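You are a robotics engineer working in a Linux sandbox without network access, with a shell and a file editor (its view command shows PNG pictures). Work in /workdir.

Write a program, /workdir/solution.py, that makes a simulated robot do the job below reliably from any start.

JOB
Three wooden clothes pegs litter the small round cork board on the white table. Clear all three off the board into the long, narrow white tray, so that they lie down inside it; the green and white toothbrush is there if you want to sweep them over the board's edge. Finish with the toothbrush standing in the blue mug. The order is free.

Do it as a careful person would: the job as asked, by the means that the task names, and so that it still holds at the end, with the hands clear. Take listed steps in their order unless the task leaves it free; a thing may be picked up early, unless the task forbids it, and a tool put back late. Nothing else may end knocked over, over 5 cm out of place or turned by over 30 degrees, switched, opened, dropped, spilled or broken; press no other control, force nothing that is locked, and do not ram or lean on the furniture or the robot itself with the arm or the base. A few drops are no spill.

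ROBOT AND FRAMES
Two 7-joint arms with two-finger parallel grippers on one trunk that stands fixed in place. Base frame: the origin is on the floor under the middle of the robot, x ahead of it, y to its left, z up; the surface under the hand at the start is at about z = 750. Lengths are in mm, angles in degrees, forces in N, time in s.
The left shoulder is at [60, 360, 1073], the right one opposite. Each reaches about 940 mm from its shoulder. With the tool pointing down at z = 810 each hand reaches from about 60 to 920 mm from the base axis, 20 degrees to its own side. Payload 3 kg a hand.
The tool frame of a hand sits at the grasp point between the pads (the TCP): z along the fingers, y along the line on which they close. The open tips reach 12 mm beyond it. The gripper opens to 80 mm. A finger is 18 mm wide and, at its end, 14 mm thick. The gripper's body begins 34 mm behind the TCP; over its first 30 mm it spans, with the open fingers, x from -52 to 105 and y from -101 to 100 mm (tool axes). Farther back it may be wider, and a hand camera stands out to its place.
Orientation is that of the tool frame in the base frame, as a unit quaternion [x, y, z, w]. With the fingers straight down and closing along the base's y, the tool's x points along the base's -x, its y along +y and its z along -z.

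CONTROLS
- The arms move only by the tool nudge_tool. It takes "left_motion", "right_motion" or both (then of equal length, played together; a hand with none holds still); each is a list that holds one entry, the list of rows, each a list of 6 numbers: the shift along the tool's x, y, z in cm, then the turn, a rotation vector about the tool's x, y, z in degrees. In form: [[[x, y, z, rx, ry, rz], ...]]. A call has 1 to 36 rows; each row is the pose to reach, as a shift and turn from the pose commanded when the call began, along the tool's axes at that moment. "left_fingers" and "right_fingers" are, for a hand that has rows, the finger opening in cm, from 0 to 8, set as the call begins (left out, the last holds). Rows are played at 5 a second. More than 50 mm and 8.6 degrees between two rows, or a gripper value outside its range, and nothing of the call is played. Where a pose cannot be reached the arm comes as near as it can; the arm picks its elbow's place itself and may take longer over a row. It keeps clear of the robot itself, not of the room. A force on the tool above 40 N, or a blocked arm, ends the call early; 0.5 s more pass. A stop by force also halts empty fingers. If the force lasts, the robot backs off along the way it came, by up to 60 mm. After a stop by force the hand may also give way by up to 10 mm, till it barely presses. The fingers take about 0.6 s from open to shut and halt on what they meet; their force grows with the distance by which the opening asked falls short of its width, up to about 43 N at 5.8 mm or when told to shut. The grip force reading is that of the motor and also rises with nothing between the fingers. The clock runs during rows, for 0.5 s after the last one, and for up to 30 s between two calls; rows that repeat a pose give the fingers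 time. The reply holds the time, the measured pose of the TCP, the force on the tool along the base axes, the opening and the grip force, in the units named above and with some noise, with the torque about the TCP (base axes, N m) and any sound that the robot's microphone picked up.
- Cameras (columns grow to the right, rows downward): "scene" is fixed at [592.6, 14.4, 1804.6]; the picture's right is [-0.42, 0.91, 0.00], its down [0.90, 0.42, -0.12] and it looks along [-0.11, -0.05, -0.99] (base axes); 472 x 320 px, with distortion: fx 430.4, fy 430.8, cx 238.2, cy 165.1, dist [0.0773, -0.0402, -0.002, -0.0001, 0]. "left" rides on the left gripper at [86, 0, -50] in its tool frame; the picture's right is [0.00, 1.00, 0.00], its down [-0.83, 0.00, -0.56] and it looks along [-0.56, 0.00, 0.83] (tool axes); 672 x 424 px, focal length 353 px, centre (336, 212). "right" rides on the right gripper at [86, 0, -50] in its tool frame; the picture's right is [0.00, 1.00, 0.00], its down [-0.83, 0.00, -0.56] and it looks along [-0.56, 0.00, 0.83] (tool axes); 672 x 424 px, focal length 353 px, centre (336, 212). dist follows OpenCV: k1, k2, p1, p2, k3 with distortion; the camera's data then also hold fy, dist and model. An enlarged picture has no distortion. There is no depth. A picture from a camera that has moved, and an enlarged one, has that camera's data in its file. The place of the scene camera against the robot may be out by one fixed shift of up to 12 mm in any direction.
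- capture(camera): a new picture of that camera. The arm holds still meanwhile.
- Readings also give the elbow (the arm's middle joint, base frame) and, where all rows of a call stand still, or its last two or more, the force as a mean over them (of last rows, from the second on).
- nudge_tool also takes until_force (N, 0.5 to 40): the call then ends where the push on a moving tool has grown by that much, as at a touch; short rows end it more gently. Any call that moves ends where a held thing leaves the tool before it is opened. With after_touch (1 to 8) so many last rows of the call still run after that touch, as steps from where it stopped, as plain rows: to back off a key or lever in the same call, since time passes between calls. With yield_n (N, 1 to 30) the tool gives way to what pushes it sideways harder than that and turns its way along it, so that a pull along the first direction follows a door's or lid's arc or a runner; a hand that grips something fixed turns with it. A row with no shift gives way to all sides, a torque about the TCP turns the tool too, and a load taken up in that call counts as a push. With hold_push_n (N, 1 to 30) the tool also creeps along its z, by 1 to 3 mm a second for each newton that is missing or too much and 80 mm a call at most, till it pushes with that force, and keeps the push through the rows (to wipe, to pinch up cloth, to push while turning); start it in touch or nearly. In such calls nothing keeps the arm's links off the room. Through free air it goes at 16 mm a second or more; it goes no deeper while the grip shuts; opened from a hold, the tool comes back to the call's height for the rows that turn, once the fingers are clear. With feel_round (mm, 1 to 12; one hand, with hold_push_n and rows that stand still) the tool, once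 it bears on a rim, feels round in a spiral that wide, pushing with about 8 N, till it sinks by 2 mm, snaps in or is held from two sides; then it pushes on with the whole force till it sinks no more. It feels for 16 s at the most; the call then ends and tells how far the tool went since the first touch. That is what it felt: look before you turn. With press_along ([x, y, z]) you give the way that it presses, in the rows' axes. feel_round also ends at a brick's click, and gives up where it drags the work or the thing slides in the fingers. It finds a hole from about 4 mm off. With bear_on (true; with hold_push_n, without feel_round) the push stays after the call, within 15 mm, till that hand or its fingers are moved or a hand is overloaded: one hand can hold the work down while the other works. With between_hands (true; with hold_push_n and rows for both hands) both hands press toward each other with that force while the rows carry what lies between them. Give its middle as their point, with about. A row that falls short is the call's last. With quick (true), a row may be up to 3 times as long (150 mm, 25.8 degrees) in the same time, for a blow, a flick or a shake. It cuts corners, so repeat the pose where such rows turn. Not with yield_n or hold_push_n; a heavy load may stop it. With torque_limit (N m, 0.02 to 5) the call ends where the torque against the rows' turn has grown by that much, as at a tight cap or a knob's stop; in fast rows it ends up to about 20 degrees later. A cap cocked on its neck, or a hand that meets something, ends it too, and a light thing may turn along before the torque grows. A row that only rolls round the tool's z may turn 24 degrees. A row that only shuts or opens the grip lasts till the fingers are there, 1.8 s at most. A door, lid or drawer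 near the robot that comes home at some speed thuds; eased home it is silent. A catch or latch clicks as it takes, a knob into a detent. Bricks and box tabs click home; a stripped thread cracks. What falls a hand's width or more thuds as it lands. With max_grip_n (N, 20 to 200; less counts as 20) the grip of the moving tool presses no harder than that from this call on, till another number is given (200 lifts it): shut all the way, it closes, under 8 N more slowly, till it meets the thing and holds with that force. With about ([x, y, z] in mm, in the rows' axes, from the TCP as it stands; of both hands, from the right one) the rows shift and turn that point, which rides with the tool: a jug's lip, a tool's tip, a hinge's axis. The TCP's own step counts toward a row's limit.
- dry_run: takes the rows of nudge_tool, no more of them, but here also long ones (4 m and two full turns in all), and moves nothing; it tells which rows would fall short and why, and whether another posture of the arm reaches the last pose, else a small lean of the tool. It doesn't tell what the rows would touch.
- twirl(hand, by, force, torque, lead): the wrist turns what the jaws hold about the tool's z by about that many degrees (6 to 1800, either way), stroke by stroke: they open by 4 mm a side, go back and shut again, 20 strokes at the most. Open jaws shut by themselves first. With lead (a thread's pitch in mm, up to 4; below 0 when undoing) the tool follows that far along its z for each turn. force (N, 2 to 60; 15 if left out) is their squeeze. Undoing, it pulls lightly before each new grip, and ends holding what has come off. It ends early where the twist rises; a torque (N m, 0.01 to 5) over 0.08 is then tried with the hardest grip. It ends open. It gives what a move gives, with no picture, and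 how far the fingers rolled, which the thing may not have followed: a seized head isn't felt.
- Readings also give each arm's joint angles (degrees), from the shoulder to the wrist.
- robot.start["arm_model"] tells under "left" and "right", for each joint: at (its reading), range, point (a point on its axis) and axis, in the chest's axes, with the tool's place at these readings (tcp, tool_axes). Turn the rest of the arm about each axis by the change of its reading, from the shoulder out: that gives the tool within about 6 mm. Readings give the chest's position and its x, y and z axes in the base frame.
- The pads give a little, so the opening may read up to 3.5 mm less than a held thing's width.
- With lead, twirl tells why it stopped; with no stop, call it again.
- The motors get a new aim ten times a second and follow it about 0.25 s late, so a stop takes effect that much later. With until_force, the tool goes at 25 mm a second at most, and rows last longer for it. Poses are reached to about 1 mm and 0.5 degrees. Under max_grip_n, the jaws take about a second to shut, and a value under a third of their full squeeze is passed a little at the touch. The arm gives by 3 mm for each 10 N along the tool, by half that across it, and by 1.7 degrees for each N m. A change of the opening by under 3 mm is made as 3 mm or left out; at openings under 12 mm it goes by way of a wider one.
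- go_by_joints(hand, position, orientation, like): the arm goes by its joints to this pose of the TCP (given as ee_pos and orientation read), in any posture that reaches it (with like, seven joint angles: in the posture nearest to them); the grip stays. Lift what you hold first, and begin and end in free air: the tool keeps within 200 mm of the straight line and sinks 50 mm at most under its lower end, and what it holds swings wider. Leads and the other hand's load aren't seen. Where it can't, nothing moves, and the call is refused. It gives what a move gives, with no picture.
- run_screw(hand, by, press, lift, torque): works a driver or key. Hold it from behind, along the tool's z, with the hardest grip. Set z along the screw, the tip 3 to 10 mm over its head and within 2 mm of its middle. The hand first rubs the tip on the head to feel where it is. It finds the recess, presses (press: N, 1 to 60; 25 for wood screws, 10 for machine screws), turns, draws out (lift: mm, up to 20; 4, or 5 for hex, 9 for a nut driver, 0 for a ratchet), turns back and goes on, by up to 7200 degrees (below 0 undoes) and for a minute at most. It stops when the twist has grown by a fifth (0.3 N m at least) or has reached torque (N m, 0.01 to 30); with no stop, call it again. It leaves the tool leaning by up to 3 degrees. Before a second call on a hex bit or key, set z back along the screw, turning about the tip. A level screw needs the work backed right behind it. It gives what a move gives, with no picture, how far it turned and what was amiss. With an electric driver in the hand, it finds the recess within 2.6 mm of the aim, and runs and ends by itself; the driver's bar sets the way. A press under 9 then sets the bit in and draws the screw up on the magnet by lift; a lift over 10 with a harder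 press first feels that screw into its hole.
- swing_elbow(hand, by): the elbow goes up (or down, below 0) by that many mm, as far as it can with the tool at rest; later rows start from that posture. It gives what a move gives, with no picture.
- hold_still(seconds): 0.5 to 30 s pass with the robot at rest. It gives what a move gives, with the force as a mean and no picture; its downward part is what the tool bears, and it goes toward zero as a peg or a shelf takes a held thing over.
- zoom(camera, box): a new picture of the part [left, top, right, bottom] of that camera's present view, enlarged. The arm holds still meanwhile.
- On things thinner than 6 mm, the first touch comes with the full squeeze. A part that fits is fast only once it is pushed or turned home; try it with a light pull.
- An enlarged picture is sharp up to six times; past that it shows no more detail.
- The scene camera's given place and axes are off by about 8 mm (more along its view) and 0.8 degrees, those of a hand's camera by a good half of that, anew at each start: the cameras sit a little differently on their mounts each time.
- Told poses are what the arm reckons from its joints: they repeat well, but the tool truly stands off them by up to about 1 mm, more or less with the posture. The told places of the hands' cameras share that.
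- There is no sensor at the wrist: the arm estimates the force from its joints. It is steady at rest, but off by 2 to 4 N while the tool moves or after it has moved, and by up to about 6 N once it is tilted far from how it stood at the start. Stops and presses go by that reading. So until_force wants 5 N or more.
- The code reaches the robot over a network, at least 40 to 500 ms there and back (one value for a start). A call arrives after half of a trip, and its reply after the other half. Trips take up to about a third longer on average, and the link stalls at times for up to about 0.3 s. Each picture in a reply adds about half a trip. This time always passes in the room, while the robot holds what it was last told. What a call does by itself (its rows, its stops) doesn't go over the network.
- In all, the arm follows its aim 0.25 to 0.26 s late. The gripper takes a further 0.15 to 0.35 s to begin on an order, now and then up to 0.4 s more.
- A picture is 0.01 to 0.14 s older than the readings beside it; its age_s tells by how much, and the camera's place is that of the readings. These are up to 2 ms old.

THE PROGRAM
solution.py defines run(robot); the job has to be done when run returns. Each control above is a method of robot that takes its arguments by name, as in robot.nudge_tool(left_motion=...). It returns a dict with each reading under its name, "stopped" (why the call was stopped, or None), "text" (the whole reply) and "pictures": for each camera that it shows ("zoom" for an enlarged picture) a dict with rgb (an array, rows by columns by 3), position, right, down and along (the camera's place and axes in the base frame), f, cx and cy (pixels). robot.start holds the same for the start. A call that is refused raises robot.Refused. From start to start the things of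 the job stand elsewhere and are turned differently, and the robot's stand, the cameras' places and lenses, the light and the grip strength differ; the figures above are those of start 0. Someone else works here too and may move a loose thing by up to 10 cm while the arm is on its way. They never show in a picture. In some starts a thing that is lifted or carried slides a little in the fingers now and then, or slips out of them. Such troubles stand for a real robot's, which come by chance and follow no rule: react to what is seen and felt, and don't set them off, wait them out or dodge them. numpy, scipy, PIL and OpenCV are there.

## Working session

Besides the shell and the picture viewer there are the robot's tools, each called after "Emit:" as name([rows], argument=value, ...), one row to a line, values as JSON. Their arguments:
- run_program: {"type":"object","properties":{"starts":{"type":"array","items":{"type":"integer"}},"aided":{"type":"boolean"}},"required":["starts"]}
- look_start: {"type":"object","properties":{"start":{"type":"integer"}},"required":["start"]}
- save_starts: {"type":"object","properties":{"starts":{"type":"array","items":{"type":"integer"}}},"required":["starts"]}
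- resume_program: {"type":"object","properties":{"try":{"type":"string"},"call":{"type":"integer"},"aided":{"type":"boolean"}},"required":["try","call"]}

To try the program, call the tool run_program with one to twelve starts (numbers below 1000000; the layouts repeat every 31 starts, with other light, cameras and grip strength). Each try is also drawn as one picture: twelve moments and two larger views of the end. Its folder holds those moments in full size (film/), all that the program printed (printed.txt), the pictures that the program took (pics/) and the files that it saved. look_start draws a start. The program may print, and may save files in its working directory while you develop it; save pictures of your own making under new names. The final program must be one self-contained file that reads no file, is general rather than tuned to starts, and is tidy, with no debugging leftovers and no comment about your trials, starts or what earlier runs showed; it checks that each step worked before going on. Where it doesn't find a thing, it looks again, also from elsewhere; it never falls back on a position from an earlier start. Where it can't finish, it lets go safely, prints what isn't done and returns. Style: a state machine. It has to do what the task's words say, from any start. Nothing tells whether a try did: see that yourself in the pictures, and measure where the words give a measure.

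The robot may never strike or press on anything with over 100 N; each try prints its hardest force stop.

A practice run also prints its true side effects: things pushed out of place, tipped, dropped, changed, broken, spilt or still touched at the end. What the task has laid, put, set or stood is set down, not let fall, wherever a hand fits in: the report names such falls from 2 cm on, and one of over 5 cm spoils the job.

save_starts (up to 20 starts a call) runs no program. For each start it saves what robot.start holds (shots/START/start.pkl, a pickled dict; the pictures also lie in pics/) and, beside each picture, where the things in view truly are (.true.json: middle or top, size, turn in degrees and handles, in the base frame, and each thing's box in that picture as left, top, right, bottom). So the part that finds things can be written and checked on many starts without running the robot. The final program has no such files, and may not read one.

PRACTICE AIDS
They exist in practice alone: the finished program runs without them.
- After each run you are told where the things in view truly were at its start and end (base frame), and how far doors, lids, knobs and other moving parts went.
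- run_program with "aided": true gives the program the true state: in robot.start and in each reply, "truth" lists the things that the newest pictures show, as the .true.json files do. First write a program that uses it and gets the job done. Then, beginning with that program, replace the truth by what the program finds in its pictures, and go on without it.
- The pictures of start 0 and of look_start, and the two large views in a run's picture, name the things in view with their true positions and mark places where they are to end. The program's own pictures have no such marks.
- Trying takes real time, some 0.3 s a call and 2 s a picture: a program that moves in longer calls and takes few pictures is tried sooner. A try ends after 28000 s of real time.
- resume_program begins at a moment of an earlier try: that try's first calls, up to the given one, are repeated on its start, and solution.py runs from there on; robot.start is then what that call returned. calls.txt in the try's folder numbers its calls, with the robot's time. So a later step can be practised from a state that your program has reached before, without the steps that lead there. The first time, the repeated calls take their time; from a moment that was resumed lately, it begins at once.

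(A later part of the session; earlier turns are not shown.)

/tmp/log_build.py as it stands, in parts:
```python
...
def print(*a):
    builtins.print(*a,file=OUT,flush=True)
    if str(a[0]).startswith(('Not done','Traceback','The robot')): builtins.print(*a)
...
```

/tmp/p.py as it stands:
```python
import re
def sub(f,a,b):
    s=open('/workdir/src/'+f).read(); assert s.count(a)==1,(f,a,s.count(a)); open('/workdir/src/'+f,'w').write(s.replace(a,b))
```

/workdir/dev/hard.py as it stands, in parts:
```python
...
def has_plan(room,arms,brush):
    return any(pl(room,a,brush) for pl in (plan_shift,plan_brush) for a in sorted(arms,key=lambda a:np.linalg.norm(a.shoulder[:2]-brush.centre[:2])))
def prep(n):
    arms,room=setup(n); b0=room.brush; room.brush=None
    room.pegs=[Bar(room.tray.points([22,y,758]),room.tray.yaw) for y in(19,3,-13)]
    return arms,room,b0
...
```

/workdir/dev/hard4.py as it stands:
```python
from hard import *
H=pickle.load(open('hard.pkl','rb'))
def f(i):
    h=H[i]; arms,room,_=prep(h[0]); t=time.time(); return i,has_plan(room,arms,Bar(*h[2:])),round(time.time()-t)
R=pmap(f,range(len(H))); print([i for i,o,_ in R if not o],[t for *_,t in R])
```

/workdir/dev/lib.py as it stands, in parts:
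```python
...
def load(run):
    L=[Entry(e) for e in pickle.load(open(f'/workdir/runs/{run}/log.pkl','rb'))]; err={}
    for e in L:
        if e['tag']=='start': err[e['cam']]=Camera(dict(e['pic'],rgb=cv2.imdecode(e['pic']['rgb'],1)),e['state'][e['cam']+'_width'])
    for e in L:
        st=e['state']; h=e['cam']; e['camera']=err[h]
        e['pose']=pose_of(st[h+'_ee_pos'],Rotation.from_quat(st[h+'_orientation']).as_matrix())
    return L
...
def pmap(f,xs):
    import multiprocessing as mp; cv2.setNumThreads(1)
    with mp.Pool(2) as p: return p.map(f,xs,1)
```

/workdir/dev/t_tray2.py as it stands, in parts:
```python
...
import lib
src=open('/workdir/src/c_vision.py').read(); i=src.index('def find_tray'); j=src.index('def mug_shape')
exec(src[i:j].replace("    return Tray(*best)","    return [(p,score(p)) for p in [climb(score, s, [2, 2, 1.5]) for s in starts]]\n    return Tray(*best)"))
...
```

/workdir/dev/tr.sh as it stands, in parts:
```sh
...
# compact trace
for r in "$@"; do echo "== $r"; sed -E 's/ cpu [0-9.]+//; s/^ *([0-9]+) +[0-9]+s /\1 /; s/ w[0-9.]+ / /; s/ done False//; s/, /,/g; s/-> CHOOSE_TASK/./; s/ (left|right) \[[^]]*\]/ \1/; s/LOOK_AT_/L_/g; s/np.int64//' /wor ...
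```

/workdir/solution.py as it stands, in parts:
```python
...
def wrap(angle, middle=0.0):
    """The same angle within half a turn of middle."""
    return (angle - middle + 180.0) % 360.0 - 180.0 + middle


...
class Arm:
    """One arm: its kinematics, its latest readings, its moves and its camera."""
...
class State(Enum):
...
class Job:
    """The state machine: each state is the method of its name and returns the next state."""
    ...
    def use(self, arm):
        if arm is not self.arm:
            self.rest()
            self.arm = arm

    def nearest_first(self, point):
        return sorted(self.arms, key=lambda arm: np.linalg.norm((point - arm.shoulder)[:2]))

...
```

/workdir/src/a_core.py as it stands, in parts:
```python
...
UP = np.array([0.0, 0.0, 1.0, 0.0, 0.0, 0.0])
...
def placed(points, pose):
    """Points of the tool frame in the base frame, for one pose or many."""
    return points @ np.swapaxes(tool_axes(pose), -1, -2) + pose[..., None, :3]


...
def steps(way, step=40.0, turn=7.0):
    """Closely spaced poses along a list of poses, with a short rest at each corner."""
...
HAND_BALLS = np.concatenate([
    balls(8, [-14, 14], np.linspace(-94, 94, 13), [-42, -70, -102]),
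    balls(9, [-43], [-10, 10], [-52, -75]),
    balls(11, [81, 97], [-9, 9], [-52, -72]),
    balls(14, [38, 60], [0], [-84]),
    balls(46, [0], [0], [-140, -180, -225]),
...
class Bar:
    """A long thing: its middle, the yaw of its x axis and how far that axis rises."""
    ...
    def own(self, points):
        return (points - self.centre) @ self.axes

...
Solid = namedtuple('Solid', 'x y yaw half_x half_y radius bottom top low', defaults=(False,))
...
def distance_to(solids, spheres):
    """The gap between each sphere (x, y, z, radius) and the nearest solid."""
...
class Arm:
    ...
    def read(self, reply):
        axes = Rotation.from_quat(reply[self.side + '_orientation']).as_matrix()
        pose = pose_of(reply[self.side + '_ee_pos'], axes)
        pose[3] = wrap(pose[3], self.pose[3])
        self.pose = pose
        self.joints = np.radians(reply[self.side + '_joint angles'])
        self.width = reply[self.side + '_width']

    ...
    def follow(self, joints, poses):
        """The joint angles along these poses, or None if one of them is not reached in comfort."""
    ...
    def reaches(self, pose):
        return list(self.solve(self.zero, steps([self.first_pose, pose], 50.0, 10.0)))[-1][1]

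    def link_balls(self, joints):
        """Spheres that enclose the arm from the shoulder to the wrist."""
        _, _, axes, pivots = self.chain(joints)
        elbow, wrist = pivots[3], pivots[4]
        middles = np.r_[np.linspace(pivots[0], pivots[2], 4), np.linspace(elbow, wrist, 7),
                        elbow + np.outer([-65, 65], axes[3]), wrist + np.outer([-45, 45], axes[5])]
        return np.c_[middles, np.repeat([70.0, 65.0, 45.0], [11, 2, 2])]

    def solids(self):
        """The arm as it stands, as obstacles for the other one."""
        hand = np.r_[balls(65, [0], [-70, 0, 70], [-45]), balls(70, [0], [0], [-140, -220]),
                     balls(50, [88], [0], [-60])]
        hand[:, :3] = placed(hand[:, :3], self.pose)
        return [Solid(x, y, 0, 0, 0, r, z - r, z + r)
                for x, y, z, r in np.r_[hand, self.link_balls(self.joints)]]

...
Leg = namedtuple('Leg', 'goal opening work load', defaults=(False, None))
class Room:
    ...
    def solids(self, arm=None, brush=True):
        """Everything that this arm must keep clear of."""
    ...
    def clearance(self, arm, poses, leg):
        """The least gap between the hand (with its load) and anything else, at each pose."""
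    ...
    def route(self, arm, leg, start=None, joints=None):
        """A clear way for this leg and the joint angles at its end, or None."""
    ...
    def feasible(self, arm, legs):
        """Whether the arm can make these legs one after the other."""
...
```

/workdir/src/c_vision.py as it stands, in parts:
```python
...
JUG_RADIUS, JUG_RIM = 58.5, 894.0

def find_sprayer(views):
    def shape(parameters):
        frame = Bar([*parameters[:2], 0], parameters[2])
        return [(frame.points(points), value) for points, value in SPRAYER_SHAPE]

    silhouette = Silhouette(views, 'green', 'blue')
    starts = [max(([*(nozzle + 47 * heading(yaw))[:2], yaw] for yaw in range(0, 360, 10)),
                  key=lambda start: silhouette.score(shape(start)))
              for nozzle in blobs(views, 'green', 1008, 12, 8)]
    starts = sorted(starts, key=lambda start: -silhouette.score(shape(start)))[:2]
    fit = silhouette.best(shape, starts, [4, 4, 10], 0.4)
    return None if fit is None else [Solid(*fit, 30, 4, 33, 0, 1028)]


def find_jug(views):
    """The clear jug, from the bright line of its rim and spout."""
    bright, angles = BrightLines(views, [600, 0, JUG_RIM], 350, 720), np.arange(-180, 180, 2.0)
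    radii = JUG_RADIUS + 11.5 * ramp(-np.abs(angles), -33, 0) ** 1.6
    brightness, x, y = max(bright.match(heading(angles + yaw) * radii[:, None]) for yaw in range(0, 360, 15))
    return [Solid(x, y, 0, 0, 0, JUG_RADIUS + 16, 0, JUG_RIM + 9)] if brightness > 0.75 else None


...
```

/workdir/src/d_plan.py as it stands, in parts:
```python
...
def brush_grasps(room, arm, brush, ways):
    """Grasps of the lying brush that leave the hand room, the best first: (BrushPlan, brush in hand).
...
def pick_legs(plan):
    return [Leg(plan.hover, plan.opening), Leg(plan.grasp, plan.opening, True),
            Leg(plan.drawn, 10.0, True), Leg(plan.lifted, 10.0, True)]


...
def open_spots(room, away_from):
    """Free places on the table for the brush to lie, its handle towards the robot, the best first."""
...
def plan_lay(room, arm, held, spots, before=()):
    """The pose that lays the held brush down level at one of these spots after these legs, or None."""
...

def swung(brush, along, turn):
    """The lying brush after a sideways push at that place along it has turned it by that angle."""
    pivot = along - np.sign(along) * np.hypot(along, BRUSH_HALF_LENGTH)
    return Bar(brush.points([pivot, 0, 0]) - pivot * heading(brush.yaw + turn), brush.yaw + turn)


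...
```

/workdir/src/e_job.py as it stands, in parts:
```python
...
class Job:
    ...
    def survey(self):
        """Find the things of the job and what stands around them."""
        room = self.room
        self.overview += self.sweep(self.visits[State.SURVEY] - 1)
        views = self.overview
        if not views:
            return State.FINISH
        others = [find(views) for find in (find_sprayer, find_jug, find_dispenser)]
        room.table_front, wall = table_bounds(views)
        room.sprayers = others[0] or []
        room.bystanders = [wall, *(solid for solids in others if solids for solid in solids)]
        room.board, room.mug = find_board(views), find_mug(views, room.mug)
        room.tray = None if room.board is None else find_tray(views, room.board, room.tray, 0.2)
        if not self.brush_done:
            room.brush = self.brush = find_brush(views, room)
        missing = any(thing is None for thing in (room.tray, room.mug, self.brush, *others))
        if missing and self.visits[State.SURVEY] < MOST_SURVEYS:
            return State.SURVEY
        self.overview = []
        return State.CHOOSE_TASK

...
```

View /workdir/view/m.png

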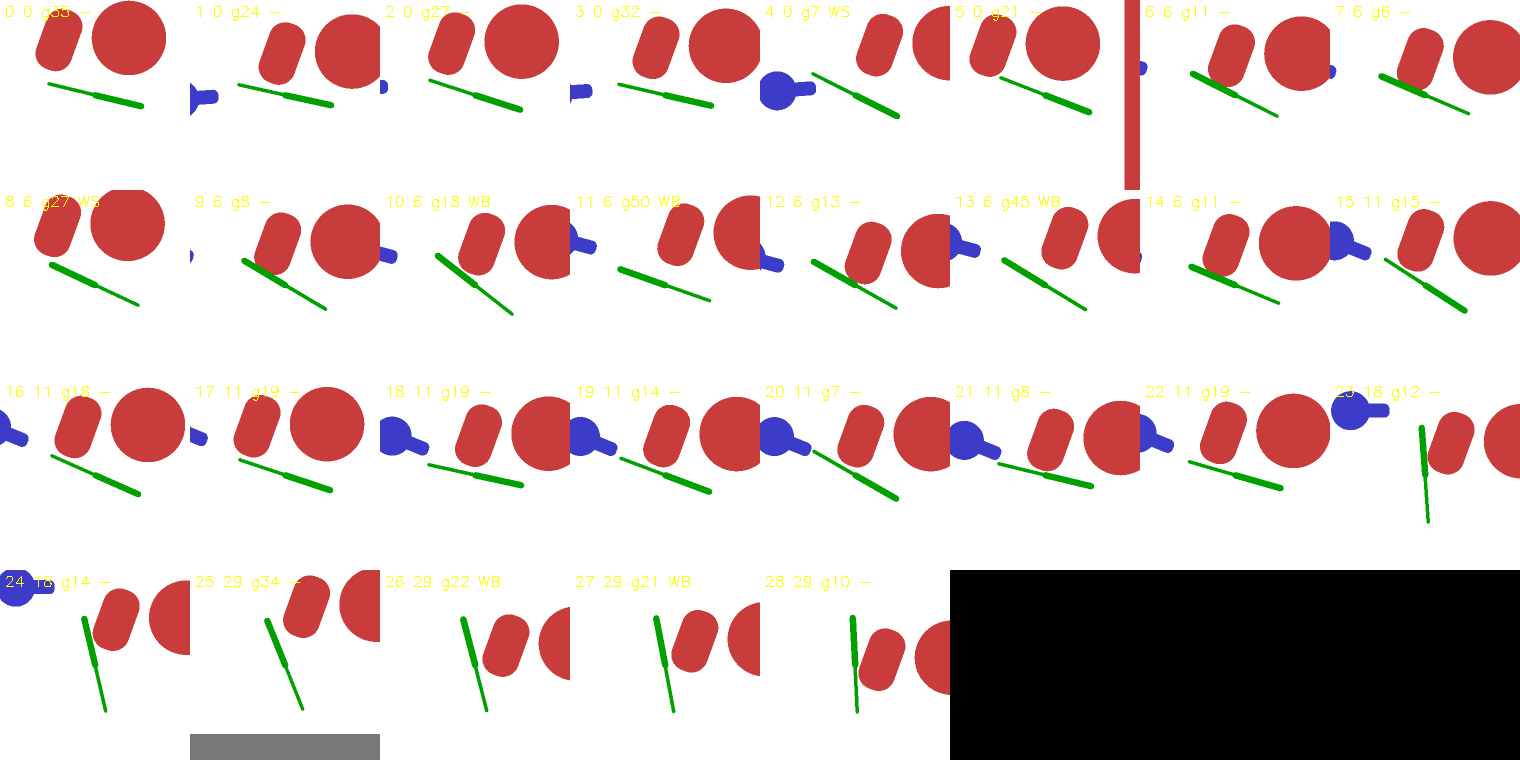

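```bash
cd /workdir/dev; time python mv.py again; cat > mv2.py <<'E'
from mv import *
def f(c):
    arms,room,_=prep(c[0]); b=Bar(*c[2:5]); arm=arms[1]; ok=[]
    if has_plan(room,arms,b): return None
    for pitch,twist in product((0,-12,-22,20,30,40,48),(0,25,-25,40,-40,50,-50,60,-60)):
        ways=[(al,pitch,twist+fl,0,0) for al in(-87,-65,-40,45,72,87) for fl in(0,180)]
        for p,h in brush_grasps(room,arm,b,ways):
            if room.feasible(arm,pick_legs(p)): ok.append((pitch,twist)); break
    return c[0],round(c[1]),ok
for r in pmap(f,[c for c in pickle.load(open('mv.pkl','rb')) if c[5] not in('far','B','S')]):
    if r: print(r)
E
time python mv2.py
```

```text
Counter({'-': 17, 'S': 6, 'WB': 3, 'WS': 2, 'W-': 2, 'wS': 1, 'wB': 1})
(0, 35, [(30, 40), (40, 40), (40, 50), (40, 60), (48, 40), (48, 50), (48, 60)])
(0, 24, [])
(0, 27, [(30, 50), (30, 60), (40, 40), (40, 50), (40, 60), (48, 40), (48, 50), (48, 60)])
(0, 32, [(48, 50), (48, 60)])
(0, 7, [(0, -25), (30, 0)])
(0, 21, [(40, 60), (48, 60)])
(6, 11, [])
(6, 6, [])
(6, 27, [(-12, 0), (20, 0), (30, 0), (30, 50), (30, 60), (40, 40), (40, 50), (40, 60), (48, 40), (48, 50), (48, 60)])
(6, 8, [(30, 60), (40, 60), (48, 60)])
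(6, 18, [])
(6, 13, [])
(6, 11, [])
(11, 15, [(20, 50), (30, 50), (30, 60), (40, 50), (40, 60), (48, 50), (48, 60)])
(11, 18, [(30, 50), (40, 50), (40, 60), (48, 40), (48, 50), (48, 60)])
(11, 19, [(40, 50), (40, 60), (48, 40), (48, 50), (48, 60)])
(11, 19, [])
(11, 14, [])
(11, 7, [])
(11, 8, [])
(11, 19, [(48, 60)])
(15, 59, [(-22, 40), (-22, -40), (-22, -50), (30, -40), (30, -50), (30, -60), (40, -25), (40, 40), (40, -40), (40, 50), (40, -50), (40, 60), (40, -60), (48, -25), (48, -40), (48, -50), (48, 60), (48, -60)])
(18, 12, [(0, 0), (0, 50), (20, 60), (30, 50), (30, 60), (40, 50), (40, 60), (48, 50), (48, 60)])
(18, 14, [(-22, 60), (20, 40), (20, 50), (20, 60), (30, 40), (30, 50), (30, 60), (40, 40), (40, 50), (40, 60), (48, 40), (48, 50), (48, 60)])
(18, 31, [(-22, 25), (-22, 60), (20, 25), (20, 40), (20, 50), (20, 60), (30, 25), (30, 40), (30, 50), (30, 60), (40, 40), (40, 50), (40, 60), (48, -25), (48, 40), (48, -40), (48, 50), (48, 60)])
(29, 10, [])
real	1m56.141s
user	3m29.042s
sys	0m3.735s

real	3m53.347s
user	6m42.985s
sys	0m14.067s
```

```bash
cd /workdir; python - <<'E'
exec(open('/tmp/p.py').read())
sub('c_vision.py','''def find_sprayer(views):
''','''def find_sprayer(views):
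    """The spray bottle's body and head, from its green parts."""
''')
sub('c_vision.py','[Solid(*fit, 30, 4, 33, 0, 1028)]','[Solid(*fit, 21, 0, 33, 0, 945), Solid(*fit, 40, 0, 24, 935, 1028)]')
sub('c_vision.py','''    return [Solid(x, y, 0, 0, 0, JUG_RADIUS + 16, 0, JUG_RIM + 9)] if brightness > 0.75 else None
''','''    body = Solid(x, y, 0, 0, 0, JUG_RADIUS + 3.5, 0, JUG_RIM)
    brim = Solid(x, y, 0, 0, 0, JUG_RADIUS + 16, JUG_RIM - 25, JUG_RIM + 9)
    return [body, brim] if brightness > 0.75 else None
''')
sub('e_job.py','room.sprayers = others[0] or []','room.sprayers = (others[0] or [])[:1]')
E
cd dev; cat > mv3.py <<'E'
from mv import *
C=[c for c in pickle.load(open('mv.pkl','rb')) if c[5] not in('far','B','S') and (c[0],round(c[1])) in((15,59),(18,31),(6,27),(0,7),(18,12),(0,35))]
def f(c):
    arms,room,_=prep(c[0]); brush=Bar(*c[2:5]); arm=arms[1]; spots=open_spots(room,brush); out=f'{c[0]} {c[1]:.0f} {brush.centre.round()} {brush.yaw:.0f} spots {[(*s.centre[:2].round().astype(int).tolist(),int(s.yaw)) for s in spots]}\n'
    stances = [(20, 0, 0), (-12, 0, 0), *product([40], (0, -25, 25,-50,50), [0]), *product([0], (0, -25, 25, -50, 50), (0, -20, 20))]
    ways = [(along, pitch, twist + flip, aside,abs(along + 10) / 25 + abs(pitch) / 12 + abs(twist) / 6 + abs(aside) / 5) for along, (pitch, twist, aside), flip in product((-10, 20, -40, 45, -65, -87, 72,87), stances, (0, 180))]
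    for k,(plan,held) in zip(range(6),brush_grasps(room,arm,brush,ways)):
        ok=room.feasible(arm,pick_legs(plan)); out+=f'   {plan.grasp.round()} {brush.own(plan.grasp[:3]).round()} {plan.opening:.0f} {ok} {ok and plan_lay(room,arm,held,spots,pick_legs(plan))}\n'
    return out
print(''.join(pmap(f,C)))
E
python mv3.py
```

```text
0 35 [ 560. -393.  754.] 76 spots [(409, 80, 0), (409, 40, 0), (396, 0, -30), (396, 0, 30), (409, 120, 0), (396, 40, -30), (396, 40, 30), (409, 160, 0)]
   [ 550. -430.  766.  126.   40.    0.] [-39.   1.  11.] 67 True [370.2  80.  765.8   0.   40.    0. ]
   [ 544. -455.  766.  126.   40.    0.] [-64.   1.  11.] 67 True [345.2  80.  765.8   0.   40.    0. ]
   [ 550. -430.  766.  126.   40.    0.] [-39.   1.  11.] 51 True [370.2  80.  765.8   0.   40.    0. ]
   [ 539. -476.  766.  126.   40.    0.] [-86.   1.  11.] 67 True [323.2  80.  765.8   0.   40.    0. ]
   [ 544. -455.  766.  126.   40.    0.] [-64.   1.  11.] 51 True [345.2  80.  765.8   0.   40.    0. ]
   [ 539. -476.  766.  126.   40.    0.] [-86.   1.  11.] 51 True [323.2  80.  765.8   0.   40.    0. ]
0 7 [ 571. -271.  754.] 63 spots [(409, 80, 0), (409, 40, 0), (396, 0, -30), (396, 0, 30), (409, 120, 0), (396, 40, -30), (396, 40, 30), (409, 160, 0)]
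   [ 532. -349.  765.   63.  -12.    0.] [-87.   0.  10.] 38 False False
   [ 532. -349.  765.   63.  -12.    0.] [-87.   0.  10.] 22 False False
   [ 532. -349.  763.   38.    0.    0.] [-87.  -0.   8.] 48 True [322.  80. 763.   0.  -0.   0.]
   [ 532. -349.  763.   38.    0.    0.] [-87.  -0.   8.] 32 True [322.  80. 763.   0.  -0.   0.]
   [ 519. -333.  763.   38.    0.    0.] [-79.  18.   8.] 72 True [322.  80. 763.   0.  -0.   0.]
   [ 565. -281.  766.  193.   40.    0.] [-11.   1.  11.] 67 False False
6 27 [ 496. -364.  754.] -115 spots [(409, 120, 0), (396, 40, -30), (409, 80, 0), (426, 80, 30), (396, 40, 30), (409, 160, 0), (396, 80, -30), (396, 80, 30)]
   [ 460. -443.  765.   65.  -12.    0.] [87.  0. 10.] 38 True [495.5 120.  764.6 180.  -12.    0. ]
   [ 460. -443.  765.   65.  -12.    0.] [87.  0. 10.] 22 True [495.5 120.  764.6 180.  -12.    0. ]
   [ 441. -435.  763.   65.    0.    0.] [ 87. -20.   8.] 78 False False
   [ 441. -435.  763.   65.    0.    0.] [ 87. -20.   8.] 62 False False
   [ 460. -443.  765. -115.   20.    0.] [86.  0. 11.] 38 True [495.3 120.  765.3   0.   20.    0. ]
   [ 466. -429.  765. -115.   20.    0.] [71.  0. 11.] 38 False False
15 59 [ 732. -112.  754.] -2 spots [(459, -40, 0), (446, 0, -30), (489, -40, 0), (446, -40, 30), (476, 0, -30), (446, -80, 30), (442, 0, -60), (476, -80, 30)]
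   [ 777. -113.  763.   -2.    0.    0.] [45.  0.  8.] 38 False False
   [ 751. -112.  765.   -2.   20.   -0.] [19. -0. 11.] 38 False False
   [ 752. -112.  765.  178.  -12.    0.] [20. -0. 10.] 38 False False
   [ 804. -114.  763.   -2.    0.    0.] [72.  0.  8.] 38 False False
   [ 777. -113.  763.  178.    0.    0.] [45.  0.  8.] 38 False False
   [ 723. -111.  766.   -2.   40.    0.] [-9. -0. 11.] 38 False False
18 12 [ 579. -318.  754.] -176 spots [(449, -80, 0), (419, -80, 0), (479, -80, 0), (389, -80, 0), (436, -40, -30), (466, -40, -30), (449, -120, 0), (359, -80, 0)]
   [ 492. -324.  763.    4.    0.    0.] [87.  0.  8.] 38 True [536. -80. 763. 180.  -0.   0.]
   [ 508. -323.  765.    4.  -12.    0.] [72. -0. 10.] 38 False False
   [ 493. -324.  765.    4.  -12.    0.] [87.  0. 10.] 38 False False
   [ 492. -324.  763.    4.    0.    0.] [87.  0.  8.] 22 True [536. -80. 763. 180.  -0.   0.]
   [ 508. -323.  765.    4.  -12.    0.] [72. -0. 10.] 22 False False
   [ 493. -324.  765.    4.  -12.    0.] [87.  0. 10.] 22 False False
18 31 [ 547. -316.  754.] -164 spots [(449, -80, 0), (419, -80, 0), (479, -80, 0), (389, -80, 0), (436, -40, -30), (466, -40, -30), (449, -120, 0), (359, -80, 0)]
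   [ 505. -328.  765.   16.  -12.    0.] [45.  0. 10.] 38 False False
   [ 478. -336.  763.   16.    0.    0.] [72.  0.  8.] 38 False False
   [ 464. -340.  763.   16.    0.    0.] [87. -0.  8.] 38 False False
   [ 479. -336.  765.   16.  -12.    0.] [72.  0. 10.] 38 False False
   [ 505. -328.  765.   16.  -12.    0.] [45.  0. 10.] 22 False False
   [ 478. -336.  763.   16.    0.    0.] [72.  0.  8.] 22 False False
```

```bash
cd /workdir/dev; cat > mv4.py <<'E'
from mv import *
def why(room,arm,legs):
    out=[]
    for leg in legs:
        S=room.solids(arm); H=np.c_[placed(HAND_BALLS[:,:3],leg.goal),HAND_BALLS[:,3]]; d=np.array([distance_to([s],H) for s in S]); i,j=np.unravel_index(d.argmin(),d.shape)
        out.append(f'gap {d.min():.0f} solid {np.round(S[i][:2])} z{S[i].bottom} ball {HAND_BALLS[j].astype(int)} reach {arm.reaches(leg.goal)}')
    pose,j=arm.pose,arm.joints
    for k,leg in enumerate(legs):
        r=room.route(arm,leg,pose,j)
        if r is None:
            for way in list(room.ways(pose,leg))[:4]:
                P=steps([pose,*way],25.); t=arm.follow(j,P); out.append(f'leg {k} gap {room.clearance(arm,P,leg).min():.0f} '+('no track' if t is None else f'links {distance_to(room.solids(arm),np.array([arm.link_balls(q)[4:] for q in t])).min(0).round()}'))
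            break
        pose,j=leg.goal,r[1]
    return '\n   '.join(out)
for n,g in((18,[464,-340,763,16,0,0]),(15,[777,-113,763,-2,0,0]),(15,[723,-111,766,-2,40,0]),(0,[532,-349,765,63,-12,0]),(6,[466,-429,765,-115,20,0])):
    arms,room,_=prep(n); g=np.array(g,float); print(n,g,room.mug.centre,'\n  ',why(room,arms[1],[Leg(g+UP*60,38),Leg(g,38,True)]))
E
python mv4.py
```

```text
18 [ 464. -340.  763.   16.    0.    0.] [ 708. -169.    0.] 
   gap 31 solid [ 643. -370.] z935 ball [ -45  -45 -125   32] reach True
   gap 39 solid [ 643. -370.] z0 ball [ -45  -45 -125   32] reach False
   leg 1 gap 31 no track
15 [ 777. -113.  763.   -2.    0.    0.] [716.  90.   0.] 
   gap 12 solid [ 665. -211.] z0 ball [  45  -45 -125   32] reach True
   gap 12 solid [ 665. -211.] z0 ball [  45  -45 -125   32] reach True
   leg 0 gap -42 links [167. 167. 103.  42. -12. -40. -30. 132. 153. -29.  22.]
   leg 0 gap 12 no track
   leg 0 gap 12 no track
   leg 0 gap 12 no track
15 [ 723. -111.  766.   -2.   40.    0.] [716.  90.   0.] 
   gap 12 solid [ 665. -211.] z0 ball [ 14 -94 -42   8] reach False
   gap 12 solid [ 665. -211.] z0 ball [ 14 -94 -42   8] reach False
   leg 0 gap -33 no track
   leg 0 gap 7 no track
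   leg 0 gap 7 no track
   leg 0 gap 7 no track
0 [ 532. -349.  765.   63.  -12.    0.] [ 579.6 -115.1    0. ] 
   gap 2 solid [ 675. -460.] z869.0 ball [ 14 -94 -70   8] reach True
   gap 4 solid [ 675. -460.] z869.0 ball [  14  -94 -102    8] reach False
   leg 0 gap 2 links [142. 144. 147. 138. 146. 147. 104.  82. 204. 136. 102.]
   leg 0 gap 2 links [123. 124. 125. 126. 127. 128. 101.  63. 193. 110.  98.]
   leg 0 gap 2 links [123. 124. 125. 126. 127. 128. 101.  63. 193. 110.  98.]
   leg 0 gap 2 links [123. 124. 125. 126. 127. 128. 101.  63. 193. 110.  98.]
6 [ 466. -429.  765. -115.   20.    0.] [606.9 -44.7   0. ] 
   gap -3 solid [ 619. -429.] z869.0 ball [ 14  94 -42   8] reach True
   gap 8 solid [ 619. -429.] z869.0 ball [  45   45 -125   32] reach True
   leg 0 gap -13 links [126. 129. 121. 114. 106.  98.  90.  66. 195.  78. 121.]
   leg 0 gap -3 links [123. 125. 114. 100.  84.  67.  50.  64. 193.  35. 115.]
   leg 0 gap -3 links [126. 125. 114. 100.  84.  67.  50.  66. 195.  35. 115.]
   leg 0 gap -3 links [123. 125. 114. 100.  84.  67.  50.  64. 193.  35. 115.]
```

```bash
cd /workdir; python - <<'E'
exec(open('/tmp/p.py').read())
s=open('src/d_plan.py').read()
i=s.index('    stances = [(20, 0, 0)'); j=s.index('def swung(')
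s=s[:i]+'''    stances = [(-12, 0, 0), *product((20, 40), (0, -25, 25, -50, 50), [0]), *product([47], (0, -58, 58), [0]),
               *product([0], (0, -25, 25, -50, 50), (0, -20, 20))]
    places = (-10, 20, -40, 45, -65, 72, -86, 86)
    ways = [(along, pitch, twist + flip, aside,
             abs(along + 10) / 25 + abs(pitch) / 12 + abs(twist) / 6 + abs(aside) / 5)
            for along, (pitch, twist, aside), flip in product(places, stances, (0, 180))]
    tried = []
    for plan, held in brush_grasps(room, arm, brush, ways):
        new = all((np.abs(plan.grasp - grasp) > [10, 10, 10, 5, 5, 5]).any() for grasp in tried)
        if new and len(tried) < 40 and arm.reaches(plan.grasp):
            tried.append(plan.grasp)
            if room.feasible(arm, pick_legs(plan)) and plan_lay(room, arm, held, spots, pick_legs(plan)) is not None:
                return plan, held
    return None


'''+s[j:]
open('src/d_plan.py','w').write(s)
E
cd dev; time python mv.py again; time python hard4.py
cat > grasptest.py <<'E'

# development only: shift the brush with several twisted stances
MOST_BRUSH_LOOKS=40
_cg=Job.choose_grasp
Job.look_at_pegs=lambda job:(setattr(job,'pegs_done',True),State.CHOOSE_TASK)[1]
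ST=[(-40,50,40),(-86,-50,40),(72,50,40),(-65,58,47),(86,-58,47),(-86,50,20),(86,0,0),(45,-50,40)]
def choose_grasp(job):
    room=job.room; room.brush=None; b=job.brush
    if not ST: return _cg(job)
    along,twist,pitch=ST.pop(0); spots=open_spots(room,b)
    for arm in job.nearest_first(b.centre):
        job.use(arm)
        for plan,held in brush_grasps(room,arm,b,[(along,pitch,s*twist+f,0,0) for f in(0,180) for s in(1,-1)]):
            if room.feasible(arm,pick_legs(plan)) and plan_lay(room,arm,held,spots,pick_legs(plan)) is not None:
                job.planner,job.plan,job.held=plan_shift,plan,held; print('  ** GRASP',along,round(wrap(plan.grasp[3]-b.yaw)),pitch,'opening',round(plan.opening)); return State.PICK_BRUSH
    return State.CHOOSE_GRASP
Job.choose_grasp=choose_grasp
_g=Arm.grip
def g(self,o):
    _g(self,o)
    if o==0: print('     width',self.width)
Arm.grip=g
E
cd ..; cat src/*.py dev/logger.py dev/grasptest.py > solution.py
```

```text
Counter({'S': 20, '-': 7, 'WB': 3, 'WS': 2})
[8, 9, 11, 12, 25, 26, 27, 28, 29, 33, 34] [3, 3, 3, 2, 7, 4, 4, 4, 7, 10, 2, 10, 46, 4, 9, 3, 2, 3, 3, 3, 2, 6, 3, 4, 3, 6, 5, 38, 5, 6, 7, 2, 3, 4, 14]
real	1m53.645s
user	3m27.218s
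sys	0m2.922s

real	2m10.752s
user	4m9.492s
sys	0m2.156s
```

Emit:
run_program(starts=[21,26], aided=true)

```text
start 21: the program ran to its end; ended at 607 s after 298 calls; force stops 0; side effects: none; picture: runs/020_start21/film.png
truly, at the start (base frame, mm): clothes peg middle [668.0, 151.0, 784.0], turned 162.0 degrees; drip tray middle [578.0, 156.0, 761.0], turned 163.0 degrees; clothes peg middle [650.0, 98.0, 784.0], turned 162.0 degrees; clothes peg middle [659.0, 124.0, 784.0], turned 162.0 degrees; old toothbrush middle [409.0, -174.0, 758.0], turned 110.0 degrees; mug middle [689.0, -46.0, 797.0], turned 103.0 degrees; blue cold water paddle middle [850.0, 348.0, 950.0], turned to -0.0 degrees (shut 0.0, open 20.0); red hot water paddle middle [854.0, 451.0, 950.0], turned to -0.0 degrees (shut 0.0, open 20.0); spray bottle middle [537.0, -370.0, 885.0], turned -20.0 degrees; coaster middle [659.0, 118.0, 776.0], turned 161.0 degrees
truly, at the end (base frame, mm): clothes peg middle [668.0, 151.0, 784.0], turned 162.0 degrees; drip tray middle [578.0, 156.0, 761.0], turned 163.0 degrees; clothes peg middle [650.0, 98.0, 784.0], turned 162.0 degrees; clothes peg middle [659.0, 124.0, 784.0], turned 162.0 degrees; old toothbrush middle [692.0, -40.0, 835.0], turned 79.0 degrees; mug middle [688.0, -48.0, 797.0], turned 104.0 degrees; spray bottle trigger middle [502.0, -358.0, 975.0], turned to -0.0 degrees (shut 0.0, open 20.0); spray bottle middle [537.0, -370.0, 885.0], turned -20.0 degrees; measuring jug middle [542.0, -525.0, 822.0], turned -90.0 degrees; blue cold water paddle middle [850.0, 348.0, 950.0], turned to -0.0 degrees (shut 0.0, open 20.0)
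truly, parts that move: blue cold water paddle turns from 0 (shut) to 20 (open) degrees: -0 at the start, -0 to -0 on the way, -0 at the end; red hot water paddle turns from 0 (shut) to 20 (open) degrees: -0 at the start, -0 to -0 on the way, -0 at the end; spray bottle trigger turns from 0 (shut) to 20 (open) degrees: -0 at the start, -0 to -0 on the way, -0 at the end

start 26: the program ran to its end; ended at 792 s after 466 calls; force stops 0; side effects: none; picture: runs/020_start26/film.png
truly, at the start (base frame, mm): clothes peg middle [701.0, 182.0, 784.0], turned 173.0 degrees; drip tray middle [612.0, 168.0, 761.0], turned 174.0 degrees; clothes peg middle [694.0, 126.0, 784.0], turned 173.0 degrees; clothes peg middle [697.0, 154.0, 784.0], turned 173.0 degrees; old toothbrush middle [475.0, -135.0, 758.0], turned 65.0 degrees; mug middle [680.0, -84.0, 797.0], turned -16.0 degrees; spray bottle trigger middle [580.0, -309.0, 975.0], turned to -0.0 degrees (shut 0.0, open 20.0); spray bottle middle [615.0, -321.0, 885.0], turned -20.0 degrees; blue cold water paddle middle [850.0, 348.0, 950.0], turned to -0.0 degrees (shut 0.0, open 20.0); coaster middle [699.0, 148.0, 776.0], turned 173.0 degrees; measuring jug middle [620.0, -476.0, 822.0], turned -90.0 degrees
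truly, at the end (base frame, mm): clothes peg middle [701.0, 182.0, 784.0], turned 173.0 degrees; drip tray middle [612.0, 168.0, 761.0], turned 174.0 degrees; clothes peg middle [694.0, 126.0, 784.0], turned 173.0 degrees; clothes peg middle [697.0, 154.0, 784.0], turned 173.0 degrees; old toothbrush middle [672.0, -46.0, 833.0], turned 72.0 degrees; mug middle [682.0, -76.0, 797.0], turned -12.0 degrees; spray bottle trigger middle [580.0, -309.0, 975.0], turned to -0.0 degrees (shut 0.0, open 20.0); spray bottle middle [615.0, -321.0, 885.0], turned -20.0 degrees; measuring jug middle [620.0, -476.0, 822.0], turned -90.0 degrees; blue cold water paddle middle [850.0, 348.0, 950.0], turned to -0.0 degrees (shut 0.0, open 20.0)
truly, parts that move: spray bottle trigger turns from 0 (shut) to 20 (open) degrees: -0 at the start, -0 to -0 on the way, -0 at the end; blue cold water paddle turns from 0 (shut) to 20 (open) degrees: -0 at the start, -0 to -0 on the way, -0 at the end; red hot water paddle turns from 0 (shut) to 20 (open) degrees: -0 at the start, -0 to -0 on the way, -0 at the end
```

```bash
cd /workdir; cat runs/020_start21/trace.txt runs/020_start26/trace.txt | grep -v "CHOOSE_GRASP ->" | sed -E 's/ (left|right) \[[^]]*\] w([0-9.]*) cpu [0-9.]*/ w\2/; s/done False//' | cut -c1-150
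```

```text
  0     0s SURVEY -> CHOOSE_TASK w80.1 by [[600, -1132], [539, -369], [539, -369], [543, -510], [543, -510], [989, 398], [839, 398]] front 300.0 mug [
 20    31s LOOK_AT_PEGS -> CHOOSE_TASK w80.1 tray [575, 155, 162] 
 20    31s LOOK_AT_BRUSH -> CHOOSE_GRASP w80.1 brush [410, -174, 754, 111, 0]  <true [[0, 1, 4], [0, 1, 0]]>
  ** GRASP -40 -50 40 opening 67
     width 13.5
 26    44s PICK_BRUSH -> LAY_BRUSH w12.5 
 35    60s LAY_BRUSH -> CHOOSE_TASK w40.6 brush [410, 0, 760, 0, 0] 
 41    72s LOOK_AT_BRUSH -> CHOOSE_GRASP w80.1 brush [408, 7, 754, 2, 0]  <true [[0, -1, 3], [0, -1, 0]]>
  ** GRASP -86 -130 40 opening 67
     width 0.0
 48    85s PICK_BRUSH -> CHOOSE_TASK w67.1 
 59   109s LOOK_AT_BRUSH -> CHOOSE_GRASP w80.1 brush [416, 39, 754, 18, 0]  <true [[-1, -1, 4], [0, 0, 0]]>
  ** GRASP 72 -130 40 opening 67
 67   129s PICK_BRUSH -> CHOOSE_TASK w67.1 
 73   142s LOOK_AT_BRUSH -> CHOOSE_GRASP w80.1 brush [416, 39, 754, 18, 0]  <true [[-1, -1, 4], [0, 0, 0]]>
  ** GRASP -65 -122 47 opening 79
     width 9.1
 81   161s PICK_BRUSH -> LAY_BRUSH w9.1 
 90   180s LAY_BRUSH -> CHOOSE_TASK w39.8 brush [440, -40, 755, 0, 0] 
 96   194s LOOK_AT_BRUSH -> CHOOSE_GRASP w80.1 brush [449, -42, 754, -1, 0]  <true [[-1, 3, 2], [-1, -1, 2]]>
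  ** GRASP 86 122 47 opening 79
104   210s PICK_BRUSH -> CHOOSE_TASK w80.1 
110   223s LOOK_AT_BRUSH -> CHOOSE_GRASP w80.1 brush [448, -42, 754, -1, 0]  <true [[0, 3, 2], [0, -1, 2]]>
  ** GRASP -86 130 20 opening 67
     width 7.5
116   232s PICK_BRUSH -> LAY_BRUSH w7.5 
125   250s LAY_BRUSH -> CHOOSE_TASK w39.5 brush [410, 0, 754, 0, 0] 
131   264s LOOK_AT_BRUSH -> CHOOSE_GRASP w79.6 brush [425, -3, 754, -3, 0]  <true [[0, 3, 2], [-1, -1, 2]]>
  ** GRASP 86 0 0 opening 38
137   275s PICK_BRUSH -> CHOOSE_TASK w38.2 
143   287s LOOK_AT_BRUSH -> CHOOSE_TASK w79.6 brush [425, -79, 754, 1, 0]  <true [[-1, 3, 2], [-1, -1, 2]]>
149   296s LOOK_AT_BRUSH -> CHOOSE_GRASP w79.6 brush [424, -79, 754, 1, 0]  <true [[0, 3, 2], [0, -1, 2]]>
  ** GRASP 45 50 40 opening 67
     width 4.9
155   303s PICK_BRUSH -> LAY_BRUSH w4.2 
164   320s LAY_BRUSH -> CHOOSE_TASK w40.3 brush [409, 0, 761, 0, 0] 
170   332s LOOK_AT_BRUSH -> CHOOSE_GRASP w80.1 brush [407, 4, 754, -2, 0]  <true [[0, 3, 2], [0, -1, 2]]>
     width 6.2
176   340s PICK_BRUSH -> LOOK_AT_MUG w6.2 
185   357s LOOK_AT_MUG -> CARRY_BRUSH w6.2 mug [693, -63, 103] held [12, 0, 29, -51]
188   363s CARRY_BRUSH -> STAND_BRUSH w6.0 mug [693, -63, 103] held [12, 0, 30, -51]
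191   367s STAND_BRUSH -> LOOK_AT_MUG w5.5 
196   385s LOOK_AT_MUG -> CARRY_BRUSH w5.2 mug [693, -63, 103] held [22, 0, 10, -1]
199   388s CARRY_BRUSH -> STAND_BRUSH w5.5 mug [693, -63, 103] held [22, 0, 10, -1]
202   394s STAND_BRUSH -> LOOK_AT_MUG w5.2 
206   405s LOOK_AT_MUG -> CARRY_BRUSH w5.2 mug [692, -65, 104] held [16, 0, -6, 45]
209   410s CARRY_BRUSH -> LAY_BRUSH w5.2 mug [692, -65, 104] held [16, 0, -6, 45]
209   410s LAY_BRUSH -> CHOOSE_TASK w40.3 brush [597, -95, 817, 74, -45] 
215   439s LOOK_AT_BRUSH -> CHOOSE_TASK w80.1 brush [590, -100, 754, 74, 0]  <true [[-1, 4, 2], [-1, 0, 2]]>
221   447s LOOK_AT_BRUSH -> CHOOSE_GRASP w80.1 brush [590, -100, 754, 74, 0]  <true [[-1, 4, 3], [0, 0, 3]]>
     width 8.6
228   459s PICK_BRUSH -> LAY_BRUSH w8.6 
237   477s LAY_BRUSH -> CHOOSE_TASK w39.5 brush [410, 1, 755, 0, 0] 
243   491s LOOK_AT_BRUSH -> CHOOSE_GRASP w79.6 brush [409, 1, 754, 1, 0]  <true [[-1, 2, 2], [-1, -2, 2]]>
     width 6.2
249   500s PICK_BRUSH -> LOOK_AT_MUG w6.2 
258   517s LOOK_AT_MUG -> CARRY_BRUSH w6.2 mug [692, -65, 104] held [30, 0, 47, -48]
261   522s CARRY_BRUSH -> STAND_BRUSH w6.0 mug [692, -65, 104] held [30, 0, 48, -48]
264   527s STAND_BRUSH -> LOOK_AT_MUG w6.0 
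269   544s LOOK_AT_MUG -> CARRY_BRUSH w6.0 mug [692, -64, 104] held [30, -1, 48, -48]
272   548s CARRY_BRUSH -> STAND_BRUSH w6.0 mug [692, -64, 104] held [30, -1, 48, -48]
275   553s STAND_BRUSH -> LOOK_AT_MUG w6.0 
280   570s LOOK_AT_MUG -> CARRY_BRUSH w6.0 mug [692, -65, 104] held [30, -1, 48, -48]
283   574s CARRY_BRUSH -> STAND_BRUSH w6.0 mug [692, -65, 104] held [30, 0, 48, -48]
286   578s STAND_BRUSH -> CHECK_MUG w26.0 
291   595s CHECK_MUG -> CHOOSE_TASK w79.8 brush [692, -43, 834, 87, 66] done True <true [[2, 0, -3], [4, 0, 6]]>
297   603s FINISH -> None w79.8 
  0     0s SURVEY -> CHOOSE_TASK w80.0 by [[600, -1132], [616, -322], [616, -322], [620, -460], [620, -460], [991, 398], [841, 398]] front 300.0 mug [
 20    22s LOOK_AT_PEGS -> CHOOSE_TASK w80.0 tray [610, 169, 174] 
 20    22s LOOK_AT_BRUSH -> CHOOSE_GRASP w80.0 brush [475, -134, 754, 66, 0]  <true [[-1, -1, 4], [-1, -1, 0]]>
  ** GRASP -40 50 40 opening 67
     width 15.0
  !! call 35 PICK_BRUSH stopped in row 5 (right hand): the held thing left the tool; the commanded pose is now the measured one [457.6, -169.3, 789.7]
 26    32s PICK_BRUSH -> CHOOSE_TASK w66.9 
 38    52s LOOK_AT_BRUSH -> CHOOSE_GRASP w80.0 brush [452, -133, 754, 110, 0]  <true [[-1, 0, 4], [-1, 1, 0]]>
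  ** GRASP -86 -50 40 opening 67
     width 0.0
 44    59s PICK_BRUSH -> CHOOSE_TASK w66.9 
 55    77s LOOK_AT_BRUSH -> CHOOSE_TASK w79.8 brush [522, -83, 754, 92, 0]  <true [[-2, -3, 2], [-1, 1, 4]]>
 61    82s LOOK_AT_BRUSH -> CHOOSE_GRASP w79.8 brush [522, -82, 754, 91, 0]  <true [[-2, -3, 2], [-2, 1, 4]]>
  ** GRASP 72 -50 40 opening 67
     width 15.6
 67    88s PICK_BRUSH -> LAY_BRUSH w15.6 
 76   102s LAY_BRUSH -> CHOOSE_TASK w39.5 brush [410, -79, 755, 0, 0] 
 82   116s LOOK_AT_BRUSH -> CHOOSE_GRASP w79.4 brush [416, -75, 754, -1, 0]  <true [[1, -4, 2], [1, 0, 4]]>
  ** GRASP -65 122 47 opening 79
     width 8.9
 88   123s PICK_BRUSH -> LAY_BRUSH w8.9 
 97   139s LAY_BRUSH -> CHOOSE_TASK w40.1 brush [440, 0, 754, 0, 0] 
103   150s LOOK_AT_BRUSH -> CHOOSE_GRASP w80.0 brush [446, 2, 754, 1, 0]  <true [[0, -4, 2], [0, 0, 4]]>
  ** GRASP 86 -122 47 opening 79
110   164s PICK_BRUSH -> CHOOSE_TASK w80.0 
116   176s LOOK_AT_BRUSH -> CHOOSE_GRASP w80.0 brush [446, 2, 754, 1, 0]  <true [[0, -4, 2], [0, 0, 3]]>
  ** GRASP -86 -130 20 opening 67
     width 7.8
124   194s PICK_BRUSH -> LAY_BRUSH w7.8 
133   210s LAY_BRUSH -> CHOOSE_TASK w39.7 brush [410, 0, 754, 0, 0] 
139   221s LOOK_AT_BRUSH -> CHOOSE_GRASP w80.0 brush [425, 7, 754, 5, 0]  <true [[0, -4, 2], [0, 0, 4]]>
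  ** GRASP 86 0 0 opening 38
148   239s PICK_BRUSH -> CHOOSE_TASK w37.4 
154   248s LOOK_AT_BRUSH -> CHOOSE_GRASP w80.0 brush [424, 7, 754, 5, 0]  <true [[1, -4, 2], [1, 0, 4]]>
  ** GRASP 45 -130 40 opening 67
     width 4.8
162   261s PICK_BRUSH -> LAY_BRUSH w4.8 
171   278s LAY_BRUSH -> CHOOSE_TASK w39.7 brush [440, -40, 757, 0, 0] 
177   289s LOOK_AT_BRUSH -> CHOOSE_GRASP w80.0 brush [441, -41, 754, -1, 0]  <true [[0, -5, 2], [0, 0, 4]]>
     width 6.3
185   304s PICK_BRUSH -> LOOK_AT_MUG w6.3 
194   318s LOOK_AT_MUG -> CARRY_BRUSH w6.3 mug [662, -78, 344] held [16, 0, 21, -27]
197   323s CARRY_BRUSH -> CARRY_BRUSH w6.3 mug [662, -78, 344] held [9, 0, 29, -56]
200   327s CARRY_BRUSH -> STAND_BRUSH w6.3 mug [662, -78, 344] held [9, 0, 29, -56]
203   331s STAND_BRUSH -> LOOK_AT_MUG w5.9 
208   347s LOOK_AT_MUG -> CARRY_BRUSH w5.9 mug [662, -78, 344] held [19, 0, 16, -18]
211   350s CARRY_BRUSH -> STAND_BRUSH w5.9 mug [662, -78, 344] held [19, 0, 16, -18]
214   354s STAND_BRUSH -> CHECK_MUG w25.6 
218   364s CHECK_MUG -> CHOOSE_TASK w79.6 brush [667, -54, 851, 71, -9]  <true [[-1, -5, -1], [-1, -2, -5]]>
224   372s LOOK_AT_BRUSH -> CHOOSE_GRASP w79.6 brush [667, -53, 852, 72, -6]  <true [[-2, -6, -2], [-2, -2, -4]]>
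     width 5.5
230   377s PICK_BRUSH -> LOOK_AT_MUG w5.5 
239   391s LOOK_AT_MUG -> CARRY_BRUSH w5.5 mug [662, -78, 344] held [26, 0, 29, -42]
242   396s CARRY_BRUSH -> STAND_BRUSH w5.5 mug [662, -78, 344] held [26, 0, 29, -42]
245   400s STAND_BRUSH -> LOOK_AT_MUG w5.3 
249   411s LOOK_AT_MUG -> CARRY_BRUSH w5.3 mug [661, -73, 347] held [33, 0, 15, -14]
252   415s CARRY_BRUSH -> STAND_BRUSH w5.3 mug [661, -73, 347] held [34, 0, 15, -14]
255   419s STAND_BRUSH -> LOOK_AT_MUG w5.5 
259   430s LOOK_AT_MUG -> CARRY_BRUSH w5.3 mug [662, -73, 347] held [34, 0, 15, -14]
262   434s CARRY_BRUSH -> LAY_BRUSH w5.3 mug [662, -73, 347] held [34, 0, 15, -14]
265   438s LAY_BRUSH -> CHOOSE_TASK w40.5 brush [440, 0, 758, 0, 0] 
271   454s LOOK_AT_BRUSH -> CHOOSE_GRASP w80.0 brush [438, 1, 754, -2, 0]  <mug moved 6 z797> <true [[0, -5, 2], [0, 0, 3]]>
     width 6.3
278   464s PICK_BRUSH -> LOOK_AT_MUG w6.3 
287   479s LOOK_AT_MUG -> CARRY_BRUSH w6.3 mug [663, -74, 347] held [8, 0, 29, -58]
290   485s CARRY_BRUSH -> STAND_BRUSH w6.3 mug [663, -74, 347] held [8, 0, 29, -58]
293   488s STAND_BRUSH -> LOOK_AT_MUG w5.9 
298   503s LOOK_AT_MUG -> CARRY_BRUSH w5.9 mug [663, -74, 347] held [18, 1, 17, -21]
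301   507s CARRY_BRUSH -> STAND_BRUSH w5.9 mug [663, -74, 347] held [18, 1, 17, -21]
304   511s STAND_BRUSH -> CHECK_MUG w25.6 
310   523s CHECK_MUG -> CHOOSE_TASK w80.0 brush [655, -100, 846, -88, -4]  <true [[-1, -1, -1], [-1, 0, 1]]>
316   531s LOOK_AT_BRUSH -> CHOOSE_GRASP w80.0 brush [651, -97, 856, -92, 9]  <true [[0, 3, -12], [2, 1, -1]]>
     width 8.2
  !! call 333 PICK_BRUSH stopped in row 4 (right hand): the held thing left the tool; the commanded pose is now the measured one [653.1, -115.5, 876.4
324   544s PICK_BRUSH -> CHOOSE_TASK w38.0 
336   568s LOOK_AT_BRUSH -> CHOOSE_GRASP w79.6 brush [649, -95, 863, -107, 12]  <true [[-3, 7, -18], [-1, 2, -6]]>
     width 0.0
343   578s PICK_BRUSH -> CHOOSE_TASK w38.0 
354   596s LOOK_AT_BRUSH -> CHOOSE_GRASP w79.6 brush [651, -95, 859, -106, 9]  <true [[0, 5, -14], [0, 1, -3]]>
     width 0.0
362   610s PICK_BRUSH -> CHOOSE_TASK w38.0 
373   628s LOOK_AT_BRUSH -> CHOOSE_GRASP w79.6 brush [650, -99, 861, -113, 11]  <true [[-1, 6, -16], [1, 2, -4]]>
     width 0.0
380   639s PICK_BRUSH -> CHOOSE_TASK w38.0 
391   658s LOOK_AT_BRUSH -> CHOOSE_GRASP w80.0 brush [650, -98, 861, -115, 11]  <true [[-1, 4, -16], [0, 3, -4]]>
     width 0.0
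398   667s PICK_BRUSH -> CHOOSE_TASK w38.0 
409   687s LOOK_AT_BRUSH -> CHOOSE_GRASP w80.0 brush [651, -98, 861, -113, 11]  <true [[-1, 5, -17], [0, 3, -4]]>
     width 0.0
417   702s PICK_BRUSH -> CHOOSE_TASK w38.0 
428   722s LOOK_AT_BRUSH -> CHOOSE_GRASP w80.0 brush [654, -99, 854, -108, 7]  <true [[2, 3, -10], [2, 2, 0]]>
     width 8.6
436   737s PICK_BRUSH -> LOOK_AT_MUG w8.6 
445   753s LOOK_AT_MUG -> CARRY_BRUSH w8.6 mug [664, -72, 348] held [17, 0, 18, -33]
449   761s CARRY_BRUSH -> STAND_BRUSH w8.6 mug [664, -72, 348] held [17, 0, 18, -33]
452   765s STAND_BRUSH -> CHECK_MUG w26.4 
459   781s CHECK_MUG -> CHOOSE_TASK w79.6 brush [665, -54, 838, 87, 69] done True <true [[-2, -6, -10], [0, -1, 4]]>
465   788s FINISH -> None w79.6 
```

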